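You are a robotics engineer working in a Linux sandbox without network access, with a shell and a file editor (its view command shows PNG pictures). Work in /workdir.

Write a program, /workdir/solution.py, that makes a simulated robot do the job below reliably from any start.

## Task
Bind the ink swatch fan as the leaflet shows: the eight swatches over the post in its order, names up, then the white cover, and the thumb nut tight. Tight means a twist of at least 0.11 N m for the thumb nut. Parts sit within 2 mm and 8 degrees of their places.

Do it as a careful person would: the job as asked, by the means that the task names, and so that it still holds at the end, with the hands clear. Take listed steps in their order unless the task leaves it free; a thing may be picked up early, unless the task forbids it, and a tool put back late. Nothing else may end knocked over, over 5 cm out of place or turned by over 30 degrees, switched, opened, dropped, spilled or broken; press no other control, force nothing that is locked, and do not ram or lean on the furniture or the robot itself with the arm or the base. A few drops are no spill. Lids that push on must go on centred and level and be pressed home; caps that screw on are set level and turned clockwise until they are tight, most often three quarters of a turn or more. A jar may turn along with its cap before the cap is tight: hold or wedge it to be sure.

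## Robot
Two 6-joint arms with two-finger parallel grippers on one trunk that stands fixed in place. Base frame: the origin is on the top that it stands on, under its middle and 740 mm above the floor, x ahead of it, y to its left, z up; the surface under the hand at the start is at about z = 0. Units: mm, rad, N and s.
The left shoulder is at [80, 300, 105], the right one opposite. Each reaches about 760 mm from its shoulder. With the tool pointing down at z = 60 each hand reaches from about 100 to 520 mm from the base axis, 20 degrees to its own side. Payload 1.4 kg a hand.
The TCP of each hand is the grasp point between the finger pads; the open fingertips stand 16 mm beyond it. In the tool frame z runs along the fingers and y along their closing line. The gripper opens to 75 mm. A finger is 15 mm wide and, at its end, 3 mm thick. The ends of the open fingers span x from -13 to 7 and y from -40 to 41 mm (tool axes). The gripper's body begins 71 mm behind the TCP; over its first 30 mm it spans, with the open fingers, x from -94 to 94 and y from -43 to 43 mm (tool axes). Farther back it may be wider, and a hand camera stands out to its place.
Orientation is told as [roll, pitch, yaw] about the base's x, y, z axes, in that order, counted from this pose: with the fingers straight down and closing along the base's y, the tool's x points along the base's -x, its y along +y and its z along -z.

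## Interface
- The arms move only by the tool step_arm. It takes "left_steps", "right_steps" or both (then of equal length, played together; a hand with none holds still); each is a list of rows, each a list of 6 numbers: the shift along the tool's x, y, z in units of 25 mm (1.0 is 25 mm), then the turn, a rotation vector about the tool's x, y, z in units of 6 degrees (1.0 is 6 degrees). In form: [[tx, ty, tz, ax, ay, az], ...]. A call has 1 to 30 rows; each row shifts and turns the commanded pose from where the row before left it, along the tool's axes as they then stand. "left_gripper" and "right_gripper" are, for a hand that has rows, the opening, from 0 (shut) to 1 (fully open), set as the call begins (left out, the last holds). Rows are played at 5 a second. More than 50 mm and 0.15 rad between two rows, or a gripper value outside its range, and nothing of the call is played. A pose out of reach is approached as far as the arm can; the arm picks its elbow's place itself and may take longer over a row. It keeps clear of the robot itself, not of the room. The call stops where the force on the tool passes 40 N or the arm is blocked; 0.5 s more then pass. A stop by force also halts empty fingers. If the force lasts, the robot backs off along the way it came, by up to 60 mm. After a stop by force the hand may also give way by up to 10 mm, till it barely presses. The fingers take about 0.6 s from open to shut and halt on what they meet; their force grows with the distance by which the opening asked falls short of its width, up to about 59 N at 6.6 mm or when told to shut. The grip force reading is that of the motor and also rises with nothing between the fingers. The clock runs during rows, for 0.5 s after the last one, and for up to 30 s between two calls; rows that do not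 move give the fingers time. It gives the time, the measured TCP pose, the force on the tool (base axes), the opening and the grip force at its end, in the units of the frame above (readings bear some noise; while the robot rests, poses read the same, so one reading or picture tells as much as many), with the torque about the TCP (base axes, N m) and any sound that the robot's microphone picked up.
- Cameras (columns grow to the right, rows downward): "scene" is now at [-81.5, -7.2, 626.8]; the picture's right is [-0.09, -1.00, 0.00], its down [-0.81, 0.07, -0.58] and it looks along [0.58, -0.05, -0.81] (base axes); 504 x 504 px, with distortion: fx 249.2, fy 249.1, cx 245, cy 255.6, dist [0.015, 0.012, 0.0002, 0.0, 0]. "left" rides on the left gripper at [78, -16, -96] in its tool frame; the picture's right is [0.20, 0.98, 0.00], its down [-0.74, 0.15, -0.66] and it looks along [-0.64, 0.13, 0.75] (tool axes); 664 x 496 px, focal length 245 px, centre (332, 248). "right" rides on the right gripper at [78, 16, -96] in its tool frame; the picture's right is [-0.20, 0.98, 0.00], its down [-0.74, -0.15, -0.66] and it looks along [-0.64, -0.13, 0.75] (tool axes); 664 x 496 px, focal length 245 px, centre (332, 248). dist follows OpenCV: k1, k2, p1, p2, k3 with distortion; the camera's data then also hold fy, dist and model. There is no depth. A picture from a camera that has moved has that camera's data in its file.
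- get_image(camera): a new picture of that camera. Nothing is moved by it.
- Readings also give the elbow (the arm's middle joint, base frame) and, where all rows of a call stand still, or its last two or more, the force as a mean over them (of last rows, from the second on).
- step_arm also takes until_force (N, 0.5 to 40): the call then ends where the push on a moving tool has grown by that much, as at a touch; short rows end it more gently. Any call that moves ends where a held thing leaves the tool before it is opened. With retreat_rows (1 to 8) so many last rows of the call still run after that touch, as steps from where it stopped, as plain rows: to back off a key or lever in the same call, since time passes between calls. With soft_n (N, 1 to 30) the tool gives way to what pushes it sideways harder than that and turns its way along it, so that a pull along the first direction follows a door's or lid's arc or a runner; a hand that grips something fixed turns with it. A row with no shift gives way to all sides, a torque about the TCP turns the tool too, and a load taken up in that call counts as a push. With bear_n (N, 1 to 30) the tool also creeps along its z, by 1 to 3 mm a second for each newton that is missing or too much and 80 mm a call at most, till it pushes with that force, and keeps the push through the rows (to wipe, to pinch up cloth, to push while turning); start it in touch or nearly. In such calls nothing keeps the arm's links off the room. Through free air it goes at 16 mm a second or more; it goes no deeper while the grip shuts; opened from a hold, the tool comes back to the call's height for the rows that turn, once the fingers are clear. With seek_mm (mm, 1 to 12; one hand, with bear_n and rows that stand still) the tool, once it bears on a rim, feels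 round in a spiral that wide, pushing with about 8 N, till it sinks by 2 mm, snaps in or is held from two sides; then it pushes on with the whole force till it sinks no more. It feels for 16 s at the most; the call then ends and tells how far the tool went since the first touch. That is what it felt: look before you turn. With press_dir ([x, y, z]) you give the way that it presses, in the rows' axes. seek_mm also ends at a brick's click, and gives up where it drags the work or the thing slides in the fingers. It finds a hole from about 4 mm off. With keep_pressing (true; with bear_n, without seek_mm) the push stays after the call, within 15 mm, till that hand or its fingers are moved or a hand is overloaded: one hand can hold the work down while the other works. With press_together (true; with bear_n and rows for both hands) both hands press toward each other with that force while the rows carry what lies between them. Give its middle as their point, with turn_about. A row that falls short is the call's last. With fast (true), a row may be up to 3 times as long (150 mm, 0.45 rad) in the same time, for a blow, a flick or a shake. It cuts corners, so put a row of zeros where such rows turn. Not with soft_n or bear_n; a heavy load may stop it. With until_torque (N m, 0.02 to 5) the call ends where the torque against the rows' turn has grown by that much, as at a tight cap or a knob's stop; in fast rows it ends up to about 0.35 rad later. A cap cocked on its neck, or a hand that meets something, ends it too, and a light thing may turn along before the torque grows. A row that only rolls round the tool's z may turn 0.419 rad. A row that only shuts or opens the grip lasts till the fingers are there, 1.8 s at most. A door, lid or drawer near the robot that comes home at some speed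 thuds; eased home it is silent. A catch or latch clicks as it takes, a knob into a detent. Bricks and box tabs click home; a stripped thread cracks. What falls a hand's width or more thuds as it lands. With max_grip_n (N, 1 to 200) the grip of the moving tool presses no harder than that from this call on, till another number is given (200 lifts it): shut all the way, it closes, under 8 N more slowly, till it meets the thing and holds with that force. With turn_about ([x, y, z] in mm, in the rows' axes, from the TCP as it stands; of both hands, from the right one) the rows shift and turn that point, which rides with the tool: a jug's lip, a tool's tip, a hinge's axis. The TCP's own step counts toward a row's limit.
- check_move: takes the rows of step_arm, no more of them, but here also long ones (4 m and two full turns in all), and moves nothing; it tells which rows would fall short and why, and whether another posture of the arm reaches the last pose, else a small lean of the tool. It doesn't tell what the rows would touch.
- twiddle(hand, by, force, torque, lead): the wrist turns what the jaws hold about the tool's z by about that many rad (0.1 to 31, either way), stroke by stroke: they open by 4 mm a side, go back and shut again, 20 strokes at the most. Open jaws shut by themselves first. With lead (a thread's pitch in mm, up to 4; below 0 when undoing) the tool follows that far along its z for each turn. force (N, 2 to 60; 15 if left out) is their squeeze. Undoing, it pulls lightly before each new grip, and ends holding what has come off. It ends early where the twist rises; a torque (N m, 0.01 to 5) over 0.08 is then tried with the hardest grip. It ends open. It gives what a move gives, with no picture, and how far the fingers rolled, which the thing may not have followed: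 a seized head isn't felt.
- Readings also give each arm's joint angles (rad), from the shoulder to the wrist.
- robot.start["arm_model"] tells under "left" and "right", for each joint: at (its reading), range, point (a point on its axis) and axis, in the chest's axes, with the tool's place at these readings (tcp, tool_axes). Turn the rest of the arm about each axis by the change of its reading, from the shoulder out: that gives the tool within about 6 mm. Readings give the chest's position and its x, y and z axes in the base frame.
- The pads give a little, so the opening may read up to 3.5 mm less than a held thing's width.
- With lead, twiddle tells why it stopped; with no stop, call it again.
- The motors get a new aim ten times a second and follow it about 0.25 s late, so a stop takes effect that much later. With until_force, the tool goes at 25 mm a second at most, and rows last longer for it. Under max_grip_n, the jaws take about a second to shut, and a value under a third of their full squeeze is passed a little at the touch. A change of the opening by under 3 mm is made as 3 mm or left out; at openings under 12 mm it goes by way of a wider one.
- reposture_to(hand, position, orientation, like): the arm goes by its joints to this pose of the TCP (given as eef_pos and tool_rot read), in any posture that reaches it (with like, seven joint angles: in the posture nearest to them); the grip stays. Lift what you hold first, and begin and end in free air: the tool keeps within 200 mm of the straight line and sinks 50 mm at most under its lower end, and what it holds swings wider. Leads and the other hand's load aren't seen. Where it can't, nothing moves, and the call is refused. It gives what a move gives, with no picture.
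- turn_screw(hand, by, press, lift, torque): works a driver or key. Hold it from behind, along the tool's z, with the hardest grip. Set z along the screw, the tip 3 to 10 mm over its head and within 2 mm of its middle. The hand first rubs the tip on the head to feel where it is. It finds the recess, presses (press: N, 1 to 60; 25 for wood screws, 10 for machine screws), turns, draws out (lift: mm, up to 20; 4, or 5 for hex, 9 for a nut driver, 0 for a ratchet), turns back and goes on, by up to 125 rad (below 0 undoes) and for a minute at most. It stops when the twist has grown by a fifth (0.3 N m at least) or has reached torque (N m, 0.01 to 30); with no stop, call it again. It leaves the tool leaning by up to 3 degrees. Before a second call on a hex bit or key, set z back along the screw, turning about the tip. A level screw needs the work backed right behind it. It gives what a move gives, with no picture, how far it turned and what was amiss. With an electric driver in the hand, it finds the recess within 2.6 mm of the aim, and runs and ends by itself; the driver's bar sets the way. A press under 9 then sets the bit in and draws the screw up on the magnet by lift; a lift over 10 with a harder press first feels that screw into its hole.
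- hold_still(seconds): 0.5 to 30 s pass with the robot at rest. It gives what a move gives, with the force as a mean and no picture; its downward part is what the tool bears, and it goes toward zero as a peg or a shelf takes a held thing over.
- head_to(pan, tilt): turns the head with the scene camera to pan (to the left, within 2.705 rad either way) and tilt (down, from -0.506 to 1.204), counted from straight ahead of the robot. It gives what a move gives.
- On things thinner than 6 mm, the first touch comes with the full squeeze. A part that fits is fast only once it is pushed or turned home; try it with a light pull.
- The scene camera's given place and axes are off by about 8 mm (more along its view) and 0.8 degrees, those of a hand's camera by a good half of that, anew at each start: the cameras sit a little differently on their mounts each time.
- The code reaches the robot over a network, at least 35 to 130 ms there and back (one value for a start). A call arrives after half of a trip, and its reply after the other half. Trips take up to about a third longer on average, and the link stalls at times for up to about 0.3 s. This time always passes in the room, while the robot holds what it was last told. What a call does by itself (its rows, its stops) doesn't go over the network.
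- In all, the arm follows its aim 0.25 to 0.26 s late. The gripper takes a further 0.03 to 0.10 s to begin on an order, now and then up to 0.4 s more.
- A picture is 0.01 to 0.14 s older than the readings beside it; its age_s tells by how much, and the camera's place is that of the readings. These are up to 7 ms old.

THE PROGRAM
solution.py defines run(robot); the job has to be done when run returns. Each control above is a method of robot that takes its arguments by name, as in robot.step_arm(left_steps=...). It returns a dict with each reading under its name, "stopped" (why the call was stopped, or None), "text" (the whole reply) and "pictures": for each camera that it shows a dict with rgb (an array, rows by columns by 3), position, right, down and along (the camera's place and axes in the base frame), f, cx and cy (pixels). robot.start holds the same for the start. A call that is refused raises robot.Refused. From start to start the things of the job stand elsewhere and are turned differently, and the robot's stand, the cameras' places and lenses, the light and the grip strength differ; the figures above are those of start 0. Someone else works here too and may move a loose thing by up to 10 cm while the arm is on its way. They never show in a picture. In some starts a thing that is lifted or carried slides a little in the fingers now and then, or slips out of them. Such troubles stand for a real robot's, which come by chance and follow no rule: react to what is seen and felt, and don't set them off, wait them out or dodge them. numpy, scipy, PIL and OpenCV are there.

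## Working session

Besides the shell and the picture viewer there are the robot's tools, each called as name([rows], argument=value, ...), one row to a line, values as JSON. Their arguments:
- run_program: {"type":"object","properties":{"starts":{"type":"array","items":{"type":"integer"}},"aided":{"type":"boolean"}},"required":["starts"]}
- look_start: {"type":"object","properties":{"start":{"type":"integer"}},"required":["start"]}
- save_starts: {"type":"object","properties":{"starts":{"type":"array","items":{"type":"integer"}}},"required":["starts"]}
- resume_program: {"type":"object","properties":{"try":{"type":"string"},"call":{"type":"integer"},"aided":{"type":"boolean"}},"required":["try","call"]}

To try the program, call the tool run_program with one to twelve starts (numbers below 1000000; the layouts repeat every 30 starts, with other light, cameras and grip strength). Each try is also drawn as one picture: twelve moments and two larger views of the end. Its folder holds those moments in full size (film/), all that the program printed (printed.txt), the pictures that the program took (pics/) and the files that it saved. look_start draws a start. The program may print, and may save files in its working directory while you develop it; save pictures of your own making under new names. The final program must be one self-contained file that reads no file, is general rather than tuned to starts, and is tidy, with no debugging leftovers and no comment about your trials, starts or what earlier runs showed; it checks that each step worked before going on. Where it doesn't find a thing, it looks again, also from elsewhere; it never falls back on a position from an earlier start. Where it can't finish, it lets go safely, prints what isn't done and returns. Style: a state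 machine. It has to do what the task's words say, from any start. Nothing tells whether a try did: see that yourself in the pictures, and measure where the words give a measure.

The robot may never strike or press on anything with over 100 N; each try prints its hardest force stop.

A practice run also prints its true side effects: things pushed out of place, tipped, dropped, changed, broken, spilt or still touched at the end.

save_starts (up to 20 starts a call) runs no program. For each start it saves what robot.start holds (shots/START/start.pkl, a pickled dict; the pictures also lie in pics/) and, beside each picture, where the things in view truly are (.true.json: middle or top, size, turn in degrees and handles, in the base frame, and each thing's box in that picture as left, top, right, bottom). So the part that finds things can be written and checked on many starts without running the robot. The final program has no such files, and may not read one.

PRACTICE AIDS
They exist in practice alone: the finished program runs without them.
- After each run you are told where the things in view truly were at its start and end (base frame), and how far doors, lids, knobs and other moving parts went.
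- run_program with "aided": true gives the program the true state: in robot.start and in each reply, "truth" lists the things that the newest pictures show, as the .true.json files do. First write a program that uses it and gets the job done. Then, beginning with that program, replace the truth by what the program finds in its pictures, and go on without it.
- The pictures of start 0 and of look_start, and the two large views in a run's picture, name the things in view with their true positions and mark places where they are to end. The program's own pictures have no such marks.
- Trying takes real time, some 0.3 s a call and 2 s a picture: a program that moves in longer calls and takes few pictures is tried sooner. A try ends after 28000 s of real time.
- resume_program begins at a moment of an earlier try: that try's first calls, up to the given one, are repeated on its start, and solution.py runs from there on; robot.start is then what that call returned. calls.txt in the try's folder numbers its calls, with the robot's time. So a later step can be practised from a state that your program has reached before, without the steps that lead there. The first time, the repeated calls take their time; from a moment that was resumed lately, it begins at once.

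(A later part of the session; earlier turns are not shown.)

```bash
cd /workdir; ls; wc -l src/*.py dev/*.py; cat src/a_geometry.py
```

```text
__pycache__
dev
pics
runs
shots
solution.py
src
start0
view
  223 src/a_geometry.py
  328 src/b_vision.py
  244 src/c_arm.py
  165 src/d_table.py
  135 src/e_plan.py
  167 src/f_job.py
    5 dev/dump.py
   39 dev/exp2.py
   23 dev/exp_head.py
   34 dev/kin.py
   15 dev/load.py
   21 dev/m1.py
   29 dev/m2.py
   27 dev/m3.py
   40 dev/m4.py
   28 dev/m5.py
    8 dev/m6.py
   10 dev/m7.py
   14 dev/mont.py
   34 dev/reach.py
   40 dev/shim.py
   15 dev/t_obs.py
   16 dev/t_plan.py
   11 dev/t_scene.py
    6 dev/t_survey.py
   33 dev/t_tips.py
   38 dev/t_tips2.py
   33 dev/t_tips3.py
   15 dev/tile.py
   30 dev/truefit.py
   73 dev/vis.py
    9 dev/z.py
 1908 total
"""Bind the ink swatch fan: eight swatches over the post, the white cover, the thumb nut.

The scene camera maps the board. The hand cameras fit the outlines of the known parts, which
gives the places of the parts and teaches each arm how far its motor readings are off. The left
hand threads every part; a part that it cannot take the right way round is first laid out anew.
Units are mm, rad and N.
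"""
import cv2
import numpy as np
from scipy.spatial.transform import Rotation

# The leaflet's order, from the back cover up.
ORDER = ("red", "orange", "yellow", "green", "blue", "purple", "brown", "grey", "cover")

# A plate's frame has its origin in the middle of its top face and its x towards the hole.
PLATE_LENGTH, PLATE_WIDTH, CORNER_RADIUS = 120.0, 38.0, 6.0
HOLE_AT, HOLE_RADIUS = 45.0, 3.4
BOARD_LENGTH, BOARD_WIDTH, BOARD_TOP = 620.0, 280.0, 10.0
REST_TOP = 19.0          # top of the swatches' rests and of the back cover in its jig
BLOCK_TOP = 18.6         # top of the jig's corner blocks
POST_TOP, PIN_TOP = 48.0, 45.0
PIN_AT = (-35.0, 22.5)
NUT_RADIUS, NUT_HEIGHT, NUT_HEAD, NUT_BORE = 12.0, 13.0, 10.0, 3.0
LEAFLET_GAP, LEAFLET_LEAN, LEAFLET_HEIGHT = 12.0, np.radians(26), 270.0

# Colours against the board's: log brightness, log red/green, log green/blue.
COLOURS = {
    "red": (-0.91, 1.25, -0.40), "orange": (-0.50, 0.50, 0.67), "yellow": (-0.41, 0.12, 1.37),
    "green": (-0.72, -0.82, 0.20), "blue": (-0.79, -0.44, -0.65), "purple": (-0.52, 0.43, -0.75),
    "brown": (-0.89, 0.29, 0.18), "grey": (-0.04, -0.06, -0.10), "cover": (0.22, -0.05, -0.09),
    "back": (-1.32, -0.01, -0.10), "nut": (-0.55, 0.17, 0.52), "blocks": (-0.12, 0.10, 0.22),
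    "board": (0.0, 0.0, 0.0),
}
PALE = ("grey", "cover")

# The gripper in the tool frame.
FULL_OPENING = 75.0
TIP = np.array([0.0, 0.0, 16.0])        # between the fingers' ends
FINGER_RIM = np.array([(6.4, 43.4, 0), (6.9, 40.1, 16), (7, 37.5, 16), (-4.2, 37.5, 16),
                       (-13.5, 37.5, 6)])   # an open finger's outline, as its camera sees it
LEFT_CAMERA_AT = np.array([78.4, -16.3, -96.6])     # the right one is its mirror image
LEFT_CAMERA_AXES = np.array([(0.2029, 0.9792, 0), (-0.7383, 0.1531, -0.6569), (-0.6432, 0.1332, 0.754)]).T
TOOL_DOWN = np.diag([-1.0, 1.0, -1.0])
UP = np.array([0.0, 0.0, 1.0])


# ---------------------------------------------------------------- poses

def turn(rotvec):
    return Rotation.from_rotvec(rotvec).as_matrix()


def pose(position=(0, 0, 0), rotation=None):
    result = np.eye(4)
    result[:3, 3] = position
    if rotation is not None:
        result[:3, :3] = rotation
    return result


def flat_pose(x, y, z, yaw):
    return pose((x, y, z), turn(yaw * UP))


def inverse(frame):
    return pose(-frame[:3, :3].T @ frame[:3, 3], frame[:3, :3].T)


def carry(frame, points):
    """Points given in a frame, in that frame's parent."""
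    return np.asarray(points, float) @ frame[:3, :3].T + frame[:3, 3]


def nudge(frame, twist):
    """The frame shifted by twist[:3] and turned about its origin by twist[3:]."""
    return pose(frame[:3, 3] + twist[:3], turn(twist[3:]) @ frame[:3, :3])


def shifted(frame, shift):
    return pose(frame[:3, 3] + shift, frame[:3, :3])


def twist_between(start, end):
    spin = Rotation.from_matrix(end[:3, :3] @ start[:3, :3].T).as_rotvec()
    return np.r_[end[:3, 3] - start[:3, 3], spin]


def yaw_of(frame):
    return np.arctan2(frame[1, 0], frame[0, 0])


def tilt_of(frame):
    return np.arccos(np.clip(frame[2, 2], -1, 1))


def wrap(angle):
    return (angle + np.pi) % (2 * np.pi) - np.pi


def square_up(matrix):
    u, _, vt = np.linalg.svd(matrix)
    return u @ vt


def spread(x, y, z, roll, pitch, yaw):
    """Covariance of a twist from standard deviations in mm and degrees."""
    return np.diag(np.r_[x, y, z, np.radians([roll, pitch, yaw])] ** 2)


def grid(xs, ys, z):
    x, y = np.meshgrid(xs, ys, indexing="ij")
    return np.stack([x, y, np.full(x.shape, float(z))], -1)


# ---------------------------------------------------------------- shapes

def line_edge(start, end, normal, step):
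    count = int(np.hypot(*np.subtract(end, start)) / step) + 1
    return np.linspace(start, end, count), np.tile(normal, (count, 1))


def box_edges(length, width, corner, step):
    a, b = length / 2, width / 2
    return [edge for s in (1, -1) for edge in (
        line_edge((corner - a, s * b), (a - corner, s * b), (0, s), step),
        line_edge((s * a, corner - b), (s * a, b - corner), (s, 0), step * 0.7))]


def round_edge(centre_x, radius, outward, count):
    angles = np.arange(count) * 2 * np.pi / count
    normals = np.c_[np.cos(angles), np.sin(angles)]
    return normals * radius + (centre_x, 0), normals * outward


class Shape:
    """The edges of a thing's top face, with the side that drops below them."""

    def __init__(self, edges, side, size=None, bore=None):
        rim_count = sum(len(points) for points, _ in edges)
        edges = edges + ([bore] if bore else [])
        self.points, self.normals = (
            np.pad(np.vstack([edge[i] for edge in edges]).astype(float), ((0, 0), (0, 1)))
            for i in (0, 1))
        self.rim = np.arange(len(self.points)) < rim_count
        self.side = side
        self.size = size


def thickness(name):
    return 3.0 if name in ("cover", "back") else 2.0


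def plate_shape(name):
    bore = None if name == "back" else round_edge(HOLE_AT, HOLE_RADIUS, -1, 14)
    return Shape(box_edges(PLATE_LENGTH, PLATE_WIDTH, CORNER_RADIUS + 0.5, 3.0), thickness(name),
                 (PLATE_LENGTH, PLATE_WIDTH, thickness(name)), bore)


def block_edges():
    """Outer edges of the jig's four L-shaped corner blocks."""
    return [edge for a in (1, -1) for b in (1, -1) for edge in (
        line_edge((a * 65.3, b * 6.5), (a * 65.3, b * 23), (a, 0), 1.2),
        line_edge((a * 47.5, b * 24.3), (a * 64, b * 24.3), (0, b), 1.2),
        line_edge((a * 61.5, b * 5.0), (a * 64.2, b * 5.0), (0, -b), 1.2))]


SHAPES = {name: plate_shape(name) for name in ORDER + ("back",)}
SHAPES["blocks"] = Shape(block_edges(), 0.0)
SHAPES["board"] = Shape(box_edges(BOARD_LENGTH, BOARD_WIDTH, 3.0, 7.0), BOARD_TOP)
SHAPES["nut"] = Shape([round_edge(0, NUT_RADIUS, 1, 48)], NUT_HEAD,
                      (2 * NUT_RADIUS, 2 * NUT_RADIUS, NUT_HEIGHT), round_edge(0, NUT_BORE, -1, 14))


class Thing:
    """A shape at a pose, with the covariance of that pose."""

    def __init__(self, name, frame, doubt, hole_known=False):
        self.name, self.frame, self.doubt, self.hole_known = name, frame, doubt, hole_known
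        self.shape = SHAPES[name]

    @property
    def position(self):
        return self.frame[:3, 3]

    def at(self, frame, doubt=None):
        """A copy at another pose."""
        return Thing(self.name, frame, self.doubt if doubt is None else doubt, self.hole_known)

    def corners(self):
        length, width, height = self.shape.size
        return carry(self.frame, [(x * length / 2, y * width / 2, z)
                                  for x in (-1, 1) for y in (-1, 1) for z in (0, -height)])

    def covers(self, points, margin):
        """Which points lie over or under the thing, or within the margin of it."""
        local = carry(inverse(self.frame), points)
        half = np.array(self.shape.size[:2]) / 2 + margin
        return (np.abs(local[..., :2]) < half).all(-1)

    def hides(self, eye, points, margin):
        """Which points the thing hides from the eye."""
        length, width, height = self.shape.size
        low = np.array([-length / 2 - margin, -width / 2 - margin, -height])
        high = np.array([length / 2 + margin, width / 2 + margin, 0.0])
        local = inverse(self.frame)
        origin = carry(local, eye)
        rays = carry(local, points) - origin + 1e-9
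        a, b = (low - origin) / rays, (high - origin) / rays
        enter, leave = np.minimum(a, b).max(-1), np.maximum(a, b).min(-1)
        return (enter < leave) & (enter < 1 - 1e-3) & (leave > 0)


def lying(shift, yaw):
    """Doubt about a thing that lies flat at a known height."""
    return spread(shift, shift, 0.05, 0.03, 0.03, yaw)


def floating(shift, angle):
    return spread(shift, shift, shift, angle, angle, angle)


FIXED = lying(0.02, 0.01)
HALF_TURN = flat_pose(0, 0, 0, np.pi)
```

```bash
cd /workdir; cat src/b_vision.py
```

```text
# ---------------------------------------------------------------- pictures

def colour_features(rgb, board):
    logs = np.log((rgb + 12.0) / (board + 12.0))
    return np.stack([logs.mean(-1), logs[..., 0] - logs[..., 1], logs[..., 1] - logs[..., 2]], -1)


def likeness(features, name):
    """From 0 to 1: how well colour features match a part, in light or in shade."""
    brightness, *hue = COLOURS[name]
    hue_spread = 0.2 if name == "back" else 0.05 + 0.2 * np.hypot(*hue)
    light_spread = 0.5 if name == "nut" else 0.35
    distance = (((features[..., 0] - brightness) / light_spread) ** 2
                + ((features[..., 1:] - hue) ** 2).sum(-1) / hue_spread ** 2)
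    return np.exp(-0.5 * distance).astype(np.float32)


def lit_colour(colours):
    brightness = colours.sum(1)
    return np.median(colours[brightness >= np.percentile(brightness, 30)], 0)


def camera_frame(picture):
    axes = np.c_[picture["right"], picture["down"], picture["along"]]
    return pose(picture["position"], square_up(axes))


class View:
    """A picture with its camera, which rides at `mount` on the pose `carrier`."""

    def __init__(self, picture, carrier=None, mount=None):
        self.rgb = picture["rgb"].astype(np.float32)
        self.focal = np.array([picture["f"], picture.get("fy", picture["f"])])
        self.centre = np.array([picture["cx"], picture["cy"]]) - 0.5
        self.distortion = picture.get("dist")
        self.carrier = camera_frame(picture) if carrier is None else carrier
        self.mount = np.eye(4) if mount is None else mount
        self.clear = np.ones(self.rgb.shape[:2], np.float32)
        self.board_colour = np.percentile(self.rgb[:len(self.rgb) // 2], 70, axis=(0, 1))

    @property
    def camera(self):
        return self.carrier @ self.mount

    @property
    def eye(self):
        return self.camera[:3, 3]

    def pixels(self, local):
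        """Pixels of points in the camera's frame; those behind it land far outside."""
        depth = local[..., 2:]
        xy = np.where(depth > 5, local[..., :2] / np.maximum(depth, 5), 9.0)
        if self.distortion is not None:
            k1, k2, p1, p2, k3 = self.distortion
            x, y = xy[..., :1], xy[..., 1:]
            r2 = x * x + y * y
            xy = xy * (1 + k1 * r2 + k2 * r2 ** 2 + k3 * r2 ** 3) + np.concatenate(
                [2 * p1 * x * y + p2 * (r2 + 2 * x * x), p1 * (r2 + 2 * y * y) + 2 * p2 * x * y], -1)
        return xy * self.focal + self.centre

    def project(self, points):
        return self.pixels(carry(inverse(self.camera), points))

    def project_nudged(self, points, twists):
        """Pixels of the points for each of many twists of the carrier."""
        pivot = self.carrier[:3, 3]
        return self.project((points - pivot - twists[:, None, :3]) @ turn(twists[:, 3:]) + pivot)

    def sample(self, pixels, image=None):
        image = self.rgb if image is None else image
        flat = np.clip(pixels, -1e4, 1e4).astype(np.float32).reshape(-1, pixels.shape[-2], 2)
        values = cv2.remap(image, flat[..., 0], flat[..., 1], cv2.INTER_LINEAR, borderValue=0)
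        return values.reshape(pixels.shape[:-1] + image.shape[2:])

    def sees(self, points):
        return self.sample(self.project(points), self.clear) > 0.99

    def features(self, points):
        return colour_features(self.sample(self.project(points)), self.board_colour)

    def mask_gripper(self, opening):
        hulls = [[(x, s * (opening / 2 + y), z) for z, xs, ys in (
            (16, (-4, 7), (0, 3)), (-62, (-70, 12), (0, 23))) for x in xs for y in ys]
            for s in (1, -1)]
        for hull in hulls:
            pixels = self.pixels(carry(inverse(self.mount), hull))
            cv2.fillConvexPoly(self.clear, cv2.convexHull(pixels.round().astype(np.int32)), 0.0)
        self.clear[330:] = 0
        self.clear = cv2.erode(self.clear, np.ones((7, 7), np.uint8))

    def balance(self, board, things):
        """Take the board's colour from where it lies bare."""
        points = carry(board.frame, grid(np.arange(-296, 297, 8.0), np.arange(-128, 129, 8.0), 0))
        points = points.reshape(-1, 3)
        bare = self.sees(points)
        for thing in things:
            if thing.shape.size:
                bare &= ~thing.covers(points, 10) & ~thing.hides(self.eye, points, 6)
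        if bare.sum() > 20:
            colours = self.sample(self.project(points[bare]))
            self.board_colour = lit_colour(colours)
            unclipped = colours[colours.max(1) < 250]
            if self.board_colour.max() >= 250 and len(unclipped) > 20:
                hue = lit_colour(unclipped)
                self.board_colour = hue * (self.board_colour / hue).max()


# ---------------------------------------------------------------- fitting outlines

def hidden(view, points, owner, occluders, margin):
    """Which points of a thing are hidden by other things."""
    result = np.zeros(points.shape[:-1], bool)
    for other in occluders:
        if other.name != owner.name and other.shape.size:
            result |= other.hides(view.eye, points, margin)
    return result


def find_edges(view, thing, reach, occluders):
    """Look along the normals of a thing's outline for the edges in the picture.

    Returns the outline's indices, the pixels found, the normals in the picture, which of them
    were in view and which showed an edge.
    """
    shape, frame = thing.shape, thing.frame
    points, normals = carry(frame, shape.points), shape.normals @ frame[:3, :3].T
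    index = np.flatnonzero(view.sees(points) & view.sees(points + 2 * normals)
                           & ~hidden(view, points, thing, occluders, 1.5)
                           & (shape.rim | thing.hole_known))
    if not len(index):
        return index, np.zeros((0, 2)), np.zeros((0, 2)), np.zeros(0, bool)
    points, normals = points[index], normals[index]
    top = view.project(points)
    along = view.project(points + 0.2 * np.cross(frame[:3, 2], normals)) - top
    along /= np.linalg.norm(along, axis=1, keepdims=True) + 1e-9
    across = along[:, ::-1] * (1, -1)
    across *= np.sign(((view.project(points + 0.2 * normals) - top) * across).sum(1))[:, None]
    side = ((view.project(points - shape.side * frame[:3, 2]) - top) * across).sum(1)
    side = np.where(shape.rim[index], np.maximum(side, 0), 0)
    steps = np.arange(-reach - 1.5, reach + 1.6, 0.5)

    def profile(offset):
        line = top[:, None] + (steps + offset[:, None])[..., None] * across[:, None]
        return sum(view.sample(line + k * along[:, None]) for k in (-0.8, 0, 0.8)) / 3

    def slope(colours):
        return np.sqrt(np.linalg.norm(colours[:, 4:-1] - colours[:, 1:-4], axis=2))

    upper = profile(np.zeros(len(top)))
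    strength = (slope(upper) + slope(profile(side))) / 2
    offsets = (steps[4:-1] + steps[1:-4]) / 2
    inside = likeness(colour_features(upper[:, :-5], view.board_colour), thing.name)
    inside = cv2.dilate(inside, np.array([[1, 1, 1, 0, 0]], np.uint8))
    score = strength * (0.4 + inside) * np.exp(-0.25 * (offsets / reach) ** 2)
    rows, best = np.arange(len(top)), np.clip(score.argmax(1), 1, len(offsets) - 2)
    for _ in range(2):
        climb = np.stack([strength[rows, best + k] for k in (-1, 0, 1)]).argmax(0) - 1
        best = np.clip(best + climb, 1, len(offsets) - 2)
    a, b, c = (strength[rows, best + k] for k in (-1, 0, 1))
    offset = offsets[best] + 0.5 * np.clip(0.5 * (a - c) / np.minimum(a - 2 * b + c, -1e-6), -1, 1)
    found = (b > 2.6) & (b >= a) & (b >= c)
    return index, top + offset[:, None] * across, across, found


def edge_terms(view, thing, edges):
    """Residuals in pixels, the outline's points, and each residual's slope by its point."""
    index, pixels, across, found = edges
    points = carry(thing.frame, thing.shape.points[index[found]])
    local = carry(inverse(view.camera), points)
    normal = across[found]
    residuals = ((view.pixels(local) - pixels[found]) * normal).sum(1)
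    slope = np.c_[normal, -(normal * local[:, :2]).sum(1) / local[:, 2]]
    return residuals, points, slope * (view.focal[0] / local[:, 2:]) @ view.camera[:3, :3].T


def fit_outlines(view, doubt, things, reach, occluders=(), expected=None):
    """Move the camera and the things, each within its doubt, till the outlines match.

    The camera's doubt is about the carrier pose `expected`, or else about its present one.
    Returns its remaining doubt and, by name, each thing's edge points as (matching, in view).
    """
    size = 6 * (len(things) + 1)
    prior = np.zeros((size, size))
    for k, covariance in enumerate([doubt] + [thing.doubt for thing in things]):
        prior[6 * k:6 * k + 6, 6 * k:6 * k + 6] = np.linalg.inv(covariance)
    origins = [view.carrier if expected is None else expected] + [thing.frame for thing in things]
    state = np.r_[twist_between(origins[0], view.carrier), np.zeros(size - 6)]
    for span in [r for r in (12, 8, 5, 3) if r <= reach] + [2, 1.5]:
        edges = [find_edges(view, thing, span, occluders) for thing in things]
        for scale in (span / 2, span / 3, span / 4):
            normal, gradient, matches = prior.copy(), prior @ state, {}
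            for k, (thing, found) in enumerate(zip(things, edges), 1):
                residuals, points, slope = edge_terms(view, thing, found)
                jacobian = np.c_[-slope, -np.cross(points - view.carrier[:3, 3], slope),
                                 slope, np.cross(points - thing.position, slope)]
                weights = 2.0 / (1 + (residuals / scale) ** 2) ** 1.5
                columns = np.r_[0:6, 6 * k:6 * k + 6]
                normal[np.ix_(columns, columns)] += jacobian.T @ (jacobian * weights[:, None])
                gradient[columns] += jacobian.T @ (weights * residuals)
                matches[thing.name] = int((np.abs(residuals) < 0.7).sum()), len(found[0])
            state -= np.linalg.solve(normal, gradient)
            view.carrier = nudge(origins[0], state[:6])
            for k, thing in enumerate(things, 1):
                thing.frame = nudge(origins[k], state[6 * k:6 * k + 6])
    return np.linalg.inv(normal)[:6, :6], matches


def random_search(score, doubt, blurs):
    """The twist with the best score within a doubt, sought in ever sharper pictures."""
    random = np.random.default_rng(0)
    mean, covariance, stiffness = np.zeros(6), 1.5 * doubt, np.linalg.inv(doubt)
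    for blur in blurs:
        twists = mean + random.standard_normal((700, 6)) @ np.linalg.cholesky(covariance).T
        scores = score(twists, blur) - 0.3 * ((twists @ stiffness) * twists).sum(1)
        elite = twists[np.argsort(-scores)[:35]]
        mean, covariance = elite.mean(0), 1.5 * np.cov(elite.T) + 0.0002 * doubt
    return mean


def match_colours(view, things, doubt, move_camera, occluders=()):
    """Move the camera, or else the one thing, so that outlines enclose their colours."""
    features = colour_features(view.rgb, view.board_colour)
    probes = []
    for thing in things:
        rim = np.flatnonzero(thing.shape.rim)[::3]
        points, normals = thing.shape.points[rim], thing.shape.normals[rim]
        points = carry(thing.frame, np.r_[points - 3 * normals, points + 4 * normals])
        weights = np.repeat([1.0, -0.8], len(rim)) * ~hidden(view, points, thing, occluders, 2)
        probes.append((points, weights, likeness(features, thing.name) * view.clear))

    def pixels(points, twists):
        if move_camera:
            return view.project_nudged(points, twists)
        pivot = things[0].position
        return view.project((points - pivot) @ turn(-twists[:, 3:]) + pivot + twists[:, None, :3])

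    def score(twists, blur):
        return sum(view.sample(pixels(points, twists), cv2.GaussianBlur(image, (0, 0), blur)) @ weights
                   for points, weights, image in probes)

    twist = random_search(score, doubt, (7, 5, 4, 3, 2, 1.5, 1))
    if move_camera:
        view.carrier = nudge(view.carrier, twist)
    else:
        things[0].frame = nudge(things[0].frame, twist)


def measure_mount(picture, mount):
    """A hand camera's twist about the fingertips from its nominal mount, with the hand wide open."""
    view = View(picture, pose(TIP), pose(-TIP) @ mount)
    points, normals = [], []
    for side in (1, -1):
        rim = FINGER_RIM * (1, side, 1)
        for start, end in zip(rim, rim[1:]):
            count = int(np.linalg.norm(end - start) / 0.7)
            points.append(start + (np.arange(count)[:, None] + 0.5) / count * (end - start))
            normal = side * (view.project(end) - view.project(start))[::-1] * (-1, 1)
            normals.append(np.tile(normal / np.linalg.norm(normal), (count, 1)))
    points, normals = np.vstack(points), np.vstack(normals)
    brightness = view.rgb.max(2)
    finger_level = np.percentile(brightness[255:300, 190:470], 25)

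    def score(twists, blur):
        pixels, step = view.project_nudged(points, twists), max(blur, 1.0)
        soft = cv2.GaussianBlur(view.rgb, (0, 0), blur)
        inner, outer = (view.sample(pixels + s * step * normals, soft) for s in (-1, 1))
        level = view.sample(pixels - (step + 1) * normals, brightness) / finger_level
        contrast = np.sqrt(np.linalg.norm(outer - inner, axis=2)) * (outer.max(2) > inner.max(2))
        return (contrast / (1 + (level / 2.5) ** 4)).sum(1) / 3

    return random_search(score, floating(5, 0.4), (4, 3, 2.5, 2, 1.5, 1, 0.7, 0.5, 0.5))


def colour_share(view, thing, occluders=()):
    """How well the visible part of a thing's top face has the thing's colour; None if unseen."""
    rim = thing.shape.rim
    points = carry(thing.frame, thing.shape.points[rim] - 4 * thing.shape.normals[rim])
    visible = view.sees(points) & ~hidden(view, points, thing, occluders, 1)
    if visible.sum() < 12:
        return None
    return float(likeness(view.features(points[visible]), thing.name).mean())


# ---------------------------------------------------------------- searching a plane

CELL = 2.0


def search_plane(view, name, centre, half_size, height, taken=()):
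    """The best place for a part on a level plane: (score from 0 to 1, pose)."""
    xs, ys = (np.arange(c - h, c + h, CELL) for c, h in zip(centre, half_size))
    points = grid(xs, ys, height)
    image = likeness(view.features(points), name) * view.sees(points)
    for thing in taken:
        image *= ~thing.covers(points, 2)
    span = np.arange(-72, 73, CELL)
    u, v = np.meshgrid(span, span, indexing="ij")
    best = (-1.0, None)
    for yaw in [0.0] if name == "nut" else np.radians(np.arange(0, 180, 5)):
        if name == "nut":
            outside = np.hypot(u, v) - NUT_RADIUS
        else:
            along, across = u * np.cos(yaw) + v * np.sin(yaw), v * np.cos(yaw) - u * np.sin(yaw)
            outside = np.maximum(np.abs(along) - PLATE_LENGTH / 2, np.abs(across) - PLATE_WIDTH / 2)
        inner, ring = (outside < -1) & (outside > -10), (outside > 3) & (outside < 10)
        kernel = (inner / inner.sum() - ring / ring.sum()).astype(np.float32)
        scores = cv2.filter2D(image, -1, kernel, borderType=cv2.BORDER_REPLICATE)
        i, j = np.unravel_index(scores.argmax(), scores.shape)
        if scores[i, j] > best[0]:
            best = float(scores[i, j]), flat_pose(xs[i], ys[j], height, yaw)
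    return best


def hole_evidence(view, plate, occluders):
    """Above 0 if the plate's +x end shows a clean hole or its other end shows print."""
    def evidence(x):
        disc, inner, outer = (
            carry(plate.frame, np.pad(round_edge(x, radius, 1, 24)[0], ((0, 0), (0, 1))))
            for radius in (1.7, 5.5, 8))
        points = np.r_[disc, inner, outer]
        if not (view.sees(points) & ~hidden(view, points, plate, occluders, 1)).all():
            return 0.0
        features = view.features(points)
        contrast = np.linalg.norm(features - np.median(features[len(disc):], 0), axis=1)
        return np.percentile(contrast[:len(disc)], 25) - 1.5 * np.percentile(contrast[len(disc):], 90)

    return evidence(HOLE_AT) - evidence(-HOLE_AT)
```

```bash
cd /workdir; cat src/c_arm.py
```

```text
# ---------------------------------------------------------------- the arms

JOINTS = [0, 1, 3, 4, 5, 6]     # the places of the six real joints in the robot's lists
JOINT_FRICTION = np.array([6, 12, 12, 9, 7, 10]) * 1e-3   # how far a joint trails its command


class Kinematics:
    """One arm's joint geometry, as the motors read it."""

    def __init__(self, model, chest):
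        self.rest = np.array(model["at"])[JOINTS]
        self.limits = np.array(model["range"])[JOINTS]
        self.points = np.array(model["point"])[JOINTS] + chest
        self.axes = np.array(model["axis"])[JOINTS]
        self.axes /= np.linalg.norm(self.axes, axis=1, keepdims=True)
        self.tool = pose(np.array(model["tcp"]) + chest, square_up(np.array(model["tool_axes"]).T))
        roll_point, roll_axis = self.points[5], self.axes[5]
        wrist = roll_point + roll_axis * ((self.points[4] - roll_point) @ roll_axis)
        self.wrist = carry(inverse(self.tool), wrist)
        outward = np.cross(self.axes[1], UP)
        plane = [(p - self.points[0]) @ outward + 1j * p[2] for p in (*self.points[1:4], wrist)]
        self.shoulder, self.links = plane[0], np.diff(plane)
        tool_z = self.tool[:3, 2]
        self.signs = np.sign([self.axes[0] @ UP, -1, -1, -1,
                              np.cross(self.axes[4], tool_z) @ self.axes[1], roll_axis @ tool_z])
        self.rest_angles = self.angles(self.tool)[0]

    def forward(self, joints):
        """The tool's pose, and each joint's axis and a point on it."""
        frame, points, axes = np.eye(4), [], []
        for point, axis, angle in zip(self.points, self.axes, joints - self.rest):
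            points.append(carry(frame, point))
            axes.append(frame[:3, :3] @ axis)
            spin = turn(axis * angle)
            frame = frame @ pose(point - spin @ point, spin)
        return frame @ self.tool, np.array(points), np.array(axes)

    def angles(self, tool):
        """Geometric angles of the six joints for a pose, and the elbow's bend."""
        wrist = carry(tool, self.wrist)
        radial = wrist[:2] - self.points[0, :2]
        heading = np.arctan2(radial[1], radial[0])
        x_axis, _, z_axis = tool[:3, :3].T @ turn(heading * UP)
        hand = np.angle(z_axis[0] + 1j * z_axis[2])
        upper, fore, last = np.abs(self.links)
        span = np.hypot(*radial) + 1j * wrist[2] - last * np.exp(1j * hand) - self.shoulder
        bend = np.arccos(np.clip((abs(span) ** 2 - upper ** 2 - fore ** 2) / (2 * upper * fore), -1, 1))
        lift = np.angle(span) + np.arctan2(fore * np.sin(bend), upper + fore * np.cos(bend))
        swing_axis = np.array([np.sin(hand), 0, -np.cos(hand)])
        roll = np.arctan2(np.cross(swing_axis, x_axis) @ z_axis, swing_axis @ x_axis)
        return np.array([heading, lift, -bend, hand - lift + bend, np.arcsin(z_axis[1]), roll]), bend

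    def solve(self, tool):
        """Joint angles for a pose, and their least margin to a limit or to the stretched arm."""
        angles, bend = self.angles(tool)
        joints = self.rest + self.signs * wrap(angles - self.rest_angles)
        margins = np.r_[joints - self.limits[:, 0], self.limits[:, 1] - joints, (bend - 0.3) / 2]
        return joints, margins.min()


class ReadingError:
    """Kalman filter for the twist from the tool's read pose to its true pose.

    The twist is a sum of effects that follow the posture, plus a rest that fades as the arm
    moves on, plus the joints' play.
    """

    REST = spread(2.5, 2.5, 2.0, 0.5, 0.5, 0.5)
    PLAY = spread(0.7, 0.7, 0.4, 0.08, 0.08, 0.12)

    def __init__(self, kinematics, joints):
        self.kinematics, self.joints = kinematics, joints
        count = self.effects(joints).shape[1]
        self.state = np.zeros(count)
        self.covariance = np.eye(count)
        self.covariance[-6:, -6:] = self.REST

    def effects(self, joints):
        tool, points, axes = self.kinematics.forward(joints)
        tcp, outward = tool[:3, 3], np.cross(axes[1], UP)
        stretch = ((tcp - points[0]) @ outward - 330) / 120
        usual = np.array([-44 * outward - 239 * UP, -44 * outward - 199 * UP, -44 * outward])
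        arms = np.array([*(tcp - points[3:] - usual), *np.zeros((8, 3)), *(tcp - points)])
        turns = np.radians([3.5 * axes[3], 2 * axes[4], 2.5 * axes[5], axes[1], axes[4], UP,
                            0.7 * outward, 0.7 * stretch * axes[1], *(0.5 * tool[:3, :3].T),
                            *(0.8 * axes)])
        shifts = np.array([*(7 * np.eye(3)), *(2 * tool[:3, :3].T), 4 * outward, 4 * axes[1],
                           3 * stretch * outward, 2 * stretch * UP])
        return np.block([[np.cross(turns, arms), turns], [shifts, 0 * shifts], [np.eye(6)]]).T

    def memory(self, joints):
        fade = np.ones(len(self.state))
        fade[-6:] = np.exp(-np.linalg.norm((joints - self.joints) * [2, 1, 1, 1, 1, 0.6]) / 1.2)
        return fade

    def twist(self, joints):
        return self.effects(joints) @ (self.state * self.memory(joints))

    def advance(self, joints):
        """Go on to a new posture; gives the doubt about the twist there."""
        fade = self.memory(joints)
        self.joints, self.state = joints, self.state * fade
        self.covariance *= np.outer(fade, fade)
        self.covariance[-6:, -6:] += (1 - fade[-1] ** 2) * self.REST + 0.5 * self.PLAY
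        effects = self.effects(joints)
        return effects @ self.covariance @ effects.T + 0.2 * self.PLAY

    def learn(self, twist, doubt, surprise, remaining):
        """Take in a measured twist; an unforeseen part of it goes to the rest that fades."""
        self.covariance[-6:, -6:] += surprise
        gain = self.covariance @ self.effects(self.joints).T @ np.linalg.inv(doubt + surprise)
        self.state += gain @ (twist - self.twist(self.joints))
        self.covariance -= gain @ (doubt + surprise - remaining) @ gain.T


class Arm:
    """One arm with its camera. Poses given to it and by it are true poses of the tool."""

    def __init__(self, robot, side):
        self.robot, self.side = robot, side
        self.take(robot.start)
        self.kinematics = Kinematics(robot.start["arm_model"][side],
                                     np.array(robot.start["chest position"]))
        self.command = self.read_pose
        self.lag = np.zeros(6)      # of the joints behind their command, friction aside
        self.error = ReadingError(self.kinematics, self.joints)
        self.outside = 1 if side == "left" else -1
        mirror = np.array([1, self.outside, 1])
        self.nominal_mount = pose(LEFT_CAMERA_AT * mirror, square_up(
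            LEFT_CAMERA_AXES * mirror[:, None] * (self.outside, 1, 1)))
        self.mount_twists = [measure_mount(robot.start["pictures"][side], self.nominal_mount)]
        self.held = None            # a Thing in the tool frame

    def reading(self, name):
        return self.reply[f"{self.side}_{name}"]

    def take(self, reply):
        self.reply = reply
        spin = Rotation.from_euler("xyz", self.reading("tool_rot")).as_matrix()
        self.read_pose = pose(self.reading("eef_pos"), spin @ TOOL_DOWN)

    @property
    def joints(self):
        return self.kinematics.solve(self.read_pose)[0]

    @property
    def tool(self):
        return nudge(self.read_pose, self.error.twist(self.joints))

    @property
    def opening(self):
        return self.reading("width")

    @property
    def loads(self):
        """What the hand holds, in the base frame: one thing or none."""
        return [self.held.at(self.tool @ self.held.frame)] if self.held else []

    def solve(self, tool):
        """Joint angles that bring the tool to a pose, and their margin."""
        joints, _ = self.kinematics.solve(tool)
        return self.kinematics.solve(nudge(tool, -self.error.twist(joints)))

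    def posture(self, joints):
        return self.kinematics.forward(joints)[0]

    def play(self, frames, opening=None, **options):
        """Command the read poses, one for each row."""
        rows = []
        for frame in frames:
            step = inverse(self.command) @ frame
            spin = Rotation.from_matrix(step[:3, :3]).as_rotvec(degrees=True)
            rows.append(np.r_[step[:3, 3] / 25, spin / 6].tolist())
            self.command = frame
        if opening is not None:
            options[f"{self.side}_gripper"] = opening / FULL_OPENING
        for first in range(0, len(rows), 30):
            self.take(self.robot.step_arm(**{f"{self.side}_steps": rows[first:first + 30]}, **options))
            if self.reply["stopped"]:
                self.command = self.posture(self.joints + self.lag)
                return False
        return True

    def path(self, start, end, step):
        """Poses on the straight line between two postures, turned as the joints would turn them."""
        first, last = self.posture(start), self.posture(end)
        count = 1 + int(max(np.linalg.norm(last[:3, 3] - first[:3, 3]) / step,
                            np.linalg.norm((end - start)[[0, 4, 5]]) / 0.1,
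                            np.linalg.norm(twist_between(first, last)[3:]) / 0.1))
        return [pose(first[:3, 3] + share * (last[:3, 3] - first[:3, 3]),
                     self.posture(start + share * (end - start))[:3, :3])
                for share in np.arange(1, count + 1) / count]

    def friction(self, tool):
        """How far the joints trail their command while the tool sinks."""
        low, high = (self.kinematics.solve(shifted(tool, dz * UP))[0] for dz in (-5, 5))
        return JOINT_FRICTION * np.r_[1, np.sign(low - high)[1:4], 1, 1]

    def route(self, targets, step):
        joints, frames = self.kinematics.solve(self.command)[0], []
        for target in targets:
            frames += self.path(joints, target, step)
            joints = target
        return frames

    def move(self, *tools, step=25.0, **options):
        """Go through the poses in straight lines."""
        return self.play(self.route([self.solve(tool)[0] + self.lag for tool in tools], step), **options)

    def arrive(self, *tools, step=25.0, **options):
        """Go through the poses, and reach the last with every joint coming from the same side.

        So the joints' friction and play are the same each time, and their lag can be learned.
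        """
        friction = self.friction(tools[-1])
        targets = [self.solve(tool)[0] + self.lag for tool in tools]
        last_rows = [self.posture(targets[-1] + share * friction) for share in (-2.5, -0.5, 0.4, 0.8, 1, 1)]
        targets[-1] = targets[-1] - 2.5 * friction
        if not self.play(self.route(targets, step) + last_rows, **options):
            return False
        lag = self.kinematics.solve(self.command)[0] - self.joints - friction
        reached = np.abs(lag - self.lag).max() < 0.04
        if reached:
            self.lag = lag
        return reached

    def sink(self, tool, step=4.0, **options):
        """Go on downwards to a pose after arriving over it."""
        frames = self.route([self.solve(tool)[0] + self.lag + self.friction(tool)], step)
        return self.play(frames + frames[-1:], **options)

    def grip(self, opening, rows=3, **options):
        return self.play([self.command] * rows, opening, **options)

    def view(self):
        """A new picture, from where the camera is thought to be."""
        picture = self.robot.get_image(camera=self.side)["pictures"][self.side]
        if len(self.mount_twists) < 3 and self.opening > FULL_OPENING - 0.5:
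            self.mount_twists.append(measure_mount(picture, self.nominal_mount))
        mount = nudge(pose(TIP), np.median(self.mount_twists, 0)) @ pose(-TIP) @ self.nominal_mount
        view = View(picture, self.tool, mount)
        view.mask_gripper(self.opening)
        return view
```

```bash
cd /workdir; cat src/d_table.py
```

```text
# ---------------------------------------------------------------- what is on the table

PARTS = ORDER + ("nut",)
ROUGHLY = spread(6, 6, 6, 2, 2, 4)          # a part that no hand camera has seen where it lies
ABOUT = spread(2, 2, 1, 0.5, 0.5, 1.5)
SURPRISE = floating(6, 1.5)                 # how far off a pose may be if its picture doesn't fit
CLOSELY = spread(0.8, 0.8, 0.2, 0.1, 0.1, 0.6)


def matched(match, count, share):
    return match[0] >= count and match[0] >= share * match[1]


class Table:
    """The board with its jig, the parts that lie loose and those that are bound."""

    def __init__(self, jig):
        self.place_jig(jig)
        self.loose, self.bound, self.rests = {}, [], []

    def place_jig(self, jig):
        self.jig = flat_pose(*jig[:2, 3], REST_TOP, yaw_of(jig))
        self.board = Thing("board", shifted(self.jig, (BOARD_TOP - REST_TOP) * UP), lying(0.3, 0.05))
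        self.blocks = Thing("blocks", shifted(self.jig, (BLOCK_TOP - REST_TOP) * UP), FIXED)
        self.back = Thing("back", self.jig, lying(0.2, 0.1))

    @property
    def top(self):
        """The uppermost plate in the jig."""
        return self.bound[-1] if self.bound else self.back

    def solids(self):
        return [self.back, *self.bound, *self.loose.values()]

    def landmarks(self):
        return [self.board, self.blocks, self.top, *self.loose.values()]

    def heights(self, points, without=None):
        """The height of whatever stands at each point, with some room around it."""
        along, across = np.abs(carry(inverse(self.jig), points)[..., :2]).T
        local = carry(inverse(self.jig), points)[..., :2]
        behind = (points - self.jig[:3, 3]) @ self.jig[:3, 1] * np.sign(self.jig[0, 1]) - BOARD_WIDTH / 2
        layers = [BOARD_TOP * ((along < BOARD_LENGTH / 2 + 2) & (across < BOARD_WIDTH / 2 + 2)),
                  self.top.position[2] * ((along < 68) & (across < 27)),
                  POST_TOP * (np.hypot(local[:, 0] - HOLE_AT, across) < 8),
                  PIN_TOP * (np.hypot(local[:, 0] - PIN_AT[0], across - PIN_AT[1]) < 8),
                  np.clip((behind - LEAFLET_GAP) / np.tan(LEAFLET_LEAN), 0, LEAFLET_HEIGHT)]
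        layers += [REST_TOP * rest.covers(points, -6) for rest in self.rests]
        layers += [thing.position[2] * thing.covers(points, 4)
                   for thing in self.loose.values() if thing.name != without]
        return np.max(layers, 0)

    def settled(self, thing, seen):
        """Take over where a hand camera has seen a loose part; level it if it lies level."""
        floors = np.array([0, BOARD_TOP, REST_TOP]) + thing.shape.size[2]
        floor = floors[np.abs(floors - seen[2, 3]).argmin()]
        if tilt_of(seen) < np.radians(2.5) and abs(floor - seen[2, 3]) < 1.5:
            thing.frame, thing.doubt = flat_pose(*seen[:2, 3], floor, yaw_of(seen)), CLOSELY
        else:
            thing.frame, thing.doubt = seen, ABOUT

    def find(self, view, name, doubt):
        """Search a picture for a part; keeps it if its colour and outline match."""
        others = [thing for thing in self.solids() if thing.name != name]
        score, frame = search_plane(view, name, self.jig[:2, 3], (230, 400), REST_TOP + 2, others)
        thing = Thing(name, frame, doubt, hole_known=name == "nut")
        _, matches = fit_outlines(view, FIXED, [thing], 3, others)
        found = score > 0.35 and matched(matches[name], 20, 0.5)
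        if found:
            self.loose[name] = thing.at(thing.frame, ROUGHLY)
        return found

    def observe(self, arm):
        """Take a hand picture and fit to it the load, the arm's error and the things in view."""
        view = arm.view()
        doubt = arm.error.advance(arm.joints)
        view.carrier = arm.tool
        view.balance(self.board, self.solids() + arm.loads)
        view.seen = set()
        if arm.held:
            self.fit_load(arm, view)
        occluders = self.solids() + arm.loads
        near = [thing for thing in self.landmarks()
                if view.sees(carry(thing.frame, thing.shape.points)).sum() > 10]
        fits = []
        for surprise in (0 * SURPRISE, SURPRISE):
            view.carrier, things = arm.tool, [thing.at(thing.frame) for thing in near]
            if surprise.any():
                match_colours(view, [thing for thing in things if thing.shape.size],
                              doubt + surprise, True, occluders)
            remaining, matches = fit_outlines(view, doubt + surprise, things, 8, occluders, arm.tool)
            total = np.sum([(0, 0), *matches.values()], 0)
            fits.append((total, surprise, view.carrier, things, remaining, matches))
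            if matched(total, 0, 0.8):
                break
        total, surprise, view.carrier, things, remaining, matches = max(
            fits, key=lambda fit: fit[0][0] / max(fit[0][1], 1) - 0.03 * fit[1].any())
        view.debug = dict(total=total, matches=matches, innovation=twist_between(arm.tool, view.carrier), tries=len(fits), things=things, joints=arm.joints, twist=twist_between(arm.read_pose, view.carrier), remaining=remaining, doubt=doubt, holes={})
        if not matched(total, 50, 0.5):
            return view
        view.seen.add("table")
        arm.error.learn(twist_between(arm.read_pose, view.carrier), doubt, surprise, remaining)
        for seen, thing in zip(things, near):
            if thing is self.blocks or not matched(matches[thing.name], 30, 0.6):
                continue
            if thing.name not in self.loose:
                thing.frame = flat_pose(*seen.position[:2], thing.position[2], yaw_of(seen.frame))
            elif (colour_share(view, seen, occluders) or 0) > 0.2:
                self.settled(thing, seen.frame)
                self.find_hole(view, thing, occluders)
            else:
                continue
            view.seen.add(thing.name)
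        return view

    @staticmethod
    def find_hole(view, plate, occluders):
        if plate.hole_known or np.linalg.norm(plate.position - view.eye) > 300:
            return
        evidence = hole_evidence(view, plate, occluders)
        view.debug["holes"][plate.name] = evidence
        if abs(evidence) > 0.3:
            plate.hole_known = True
            if evidence < 0:
                plate.frame = plate.frame @ HALF_TURN

    @staticmethod
    def fit_load(arm, view):
        for coarse in (False, True):
            load = arm.loads[0].at(arm.loads[0].frame, floating(1.5, 2))
            if coarse:
                match_colours(view, [load], floating(6, 8), False)
            _, matches = fit_outlines(view, FIXED, [load], 8)
            view.load_match = matches[load.name], colour_share(view, load)
            if matched(matches[load.name], 25, 0.6) and (colour_share(view, load) or 0) > 0.2:
                arm.held.frame = inverse(view.carrier) @ load.frame
                view.seen.add("load")
                return


def survey(picture):
    """Map the table from a scene picture; None if the jig isn't in it."""
    view = View(picture)
    ahead = grid(np.arange(260.0, 380.0, 8), np.arange(-100.0, 100.0, 8), BOARD_TOP).reshape(-1, 3)
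    view.board_colour = lit_colour(view.sample(view.project(ahead)))
    score, frame = search_plane(view, "back", (320, 0), (180, 260), REST_TOP)
    if score < 0.3:
        return None
    back = Thing("back", frame, lying(3, 3))
    fit_outlines(view, FIXED, [back], 2)
    table = Table(back.frame)
    view.balance(table.board, [back])
    for name in sorted(PARTS, key=lambda name: name in PALE):
        table.find(view, name, lying(3, 3))
    board = table.board.at(table.board.frame, lying(4, 2))
    parts = [thing.at(thing.frame, lying(5, 3)) for thing in table.loose.values()]
    things = [board, back, *parts]
    fit_outlines(view, spread(0.02, 0.02, 12, 0.6, 0.6, 0.01), things, 5, things)
    table.place_jig(board.frame)
    table.loose = {part.name: part.at(part.frame, ROUGHLY if part.name == "nut" else ABOUT)
                   for part in parts}
    table.rests = [part for part in parts if part.name != "nut"]
    return table
```

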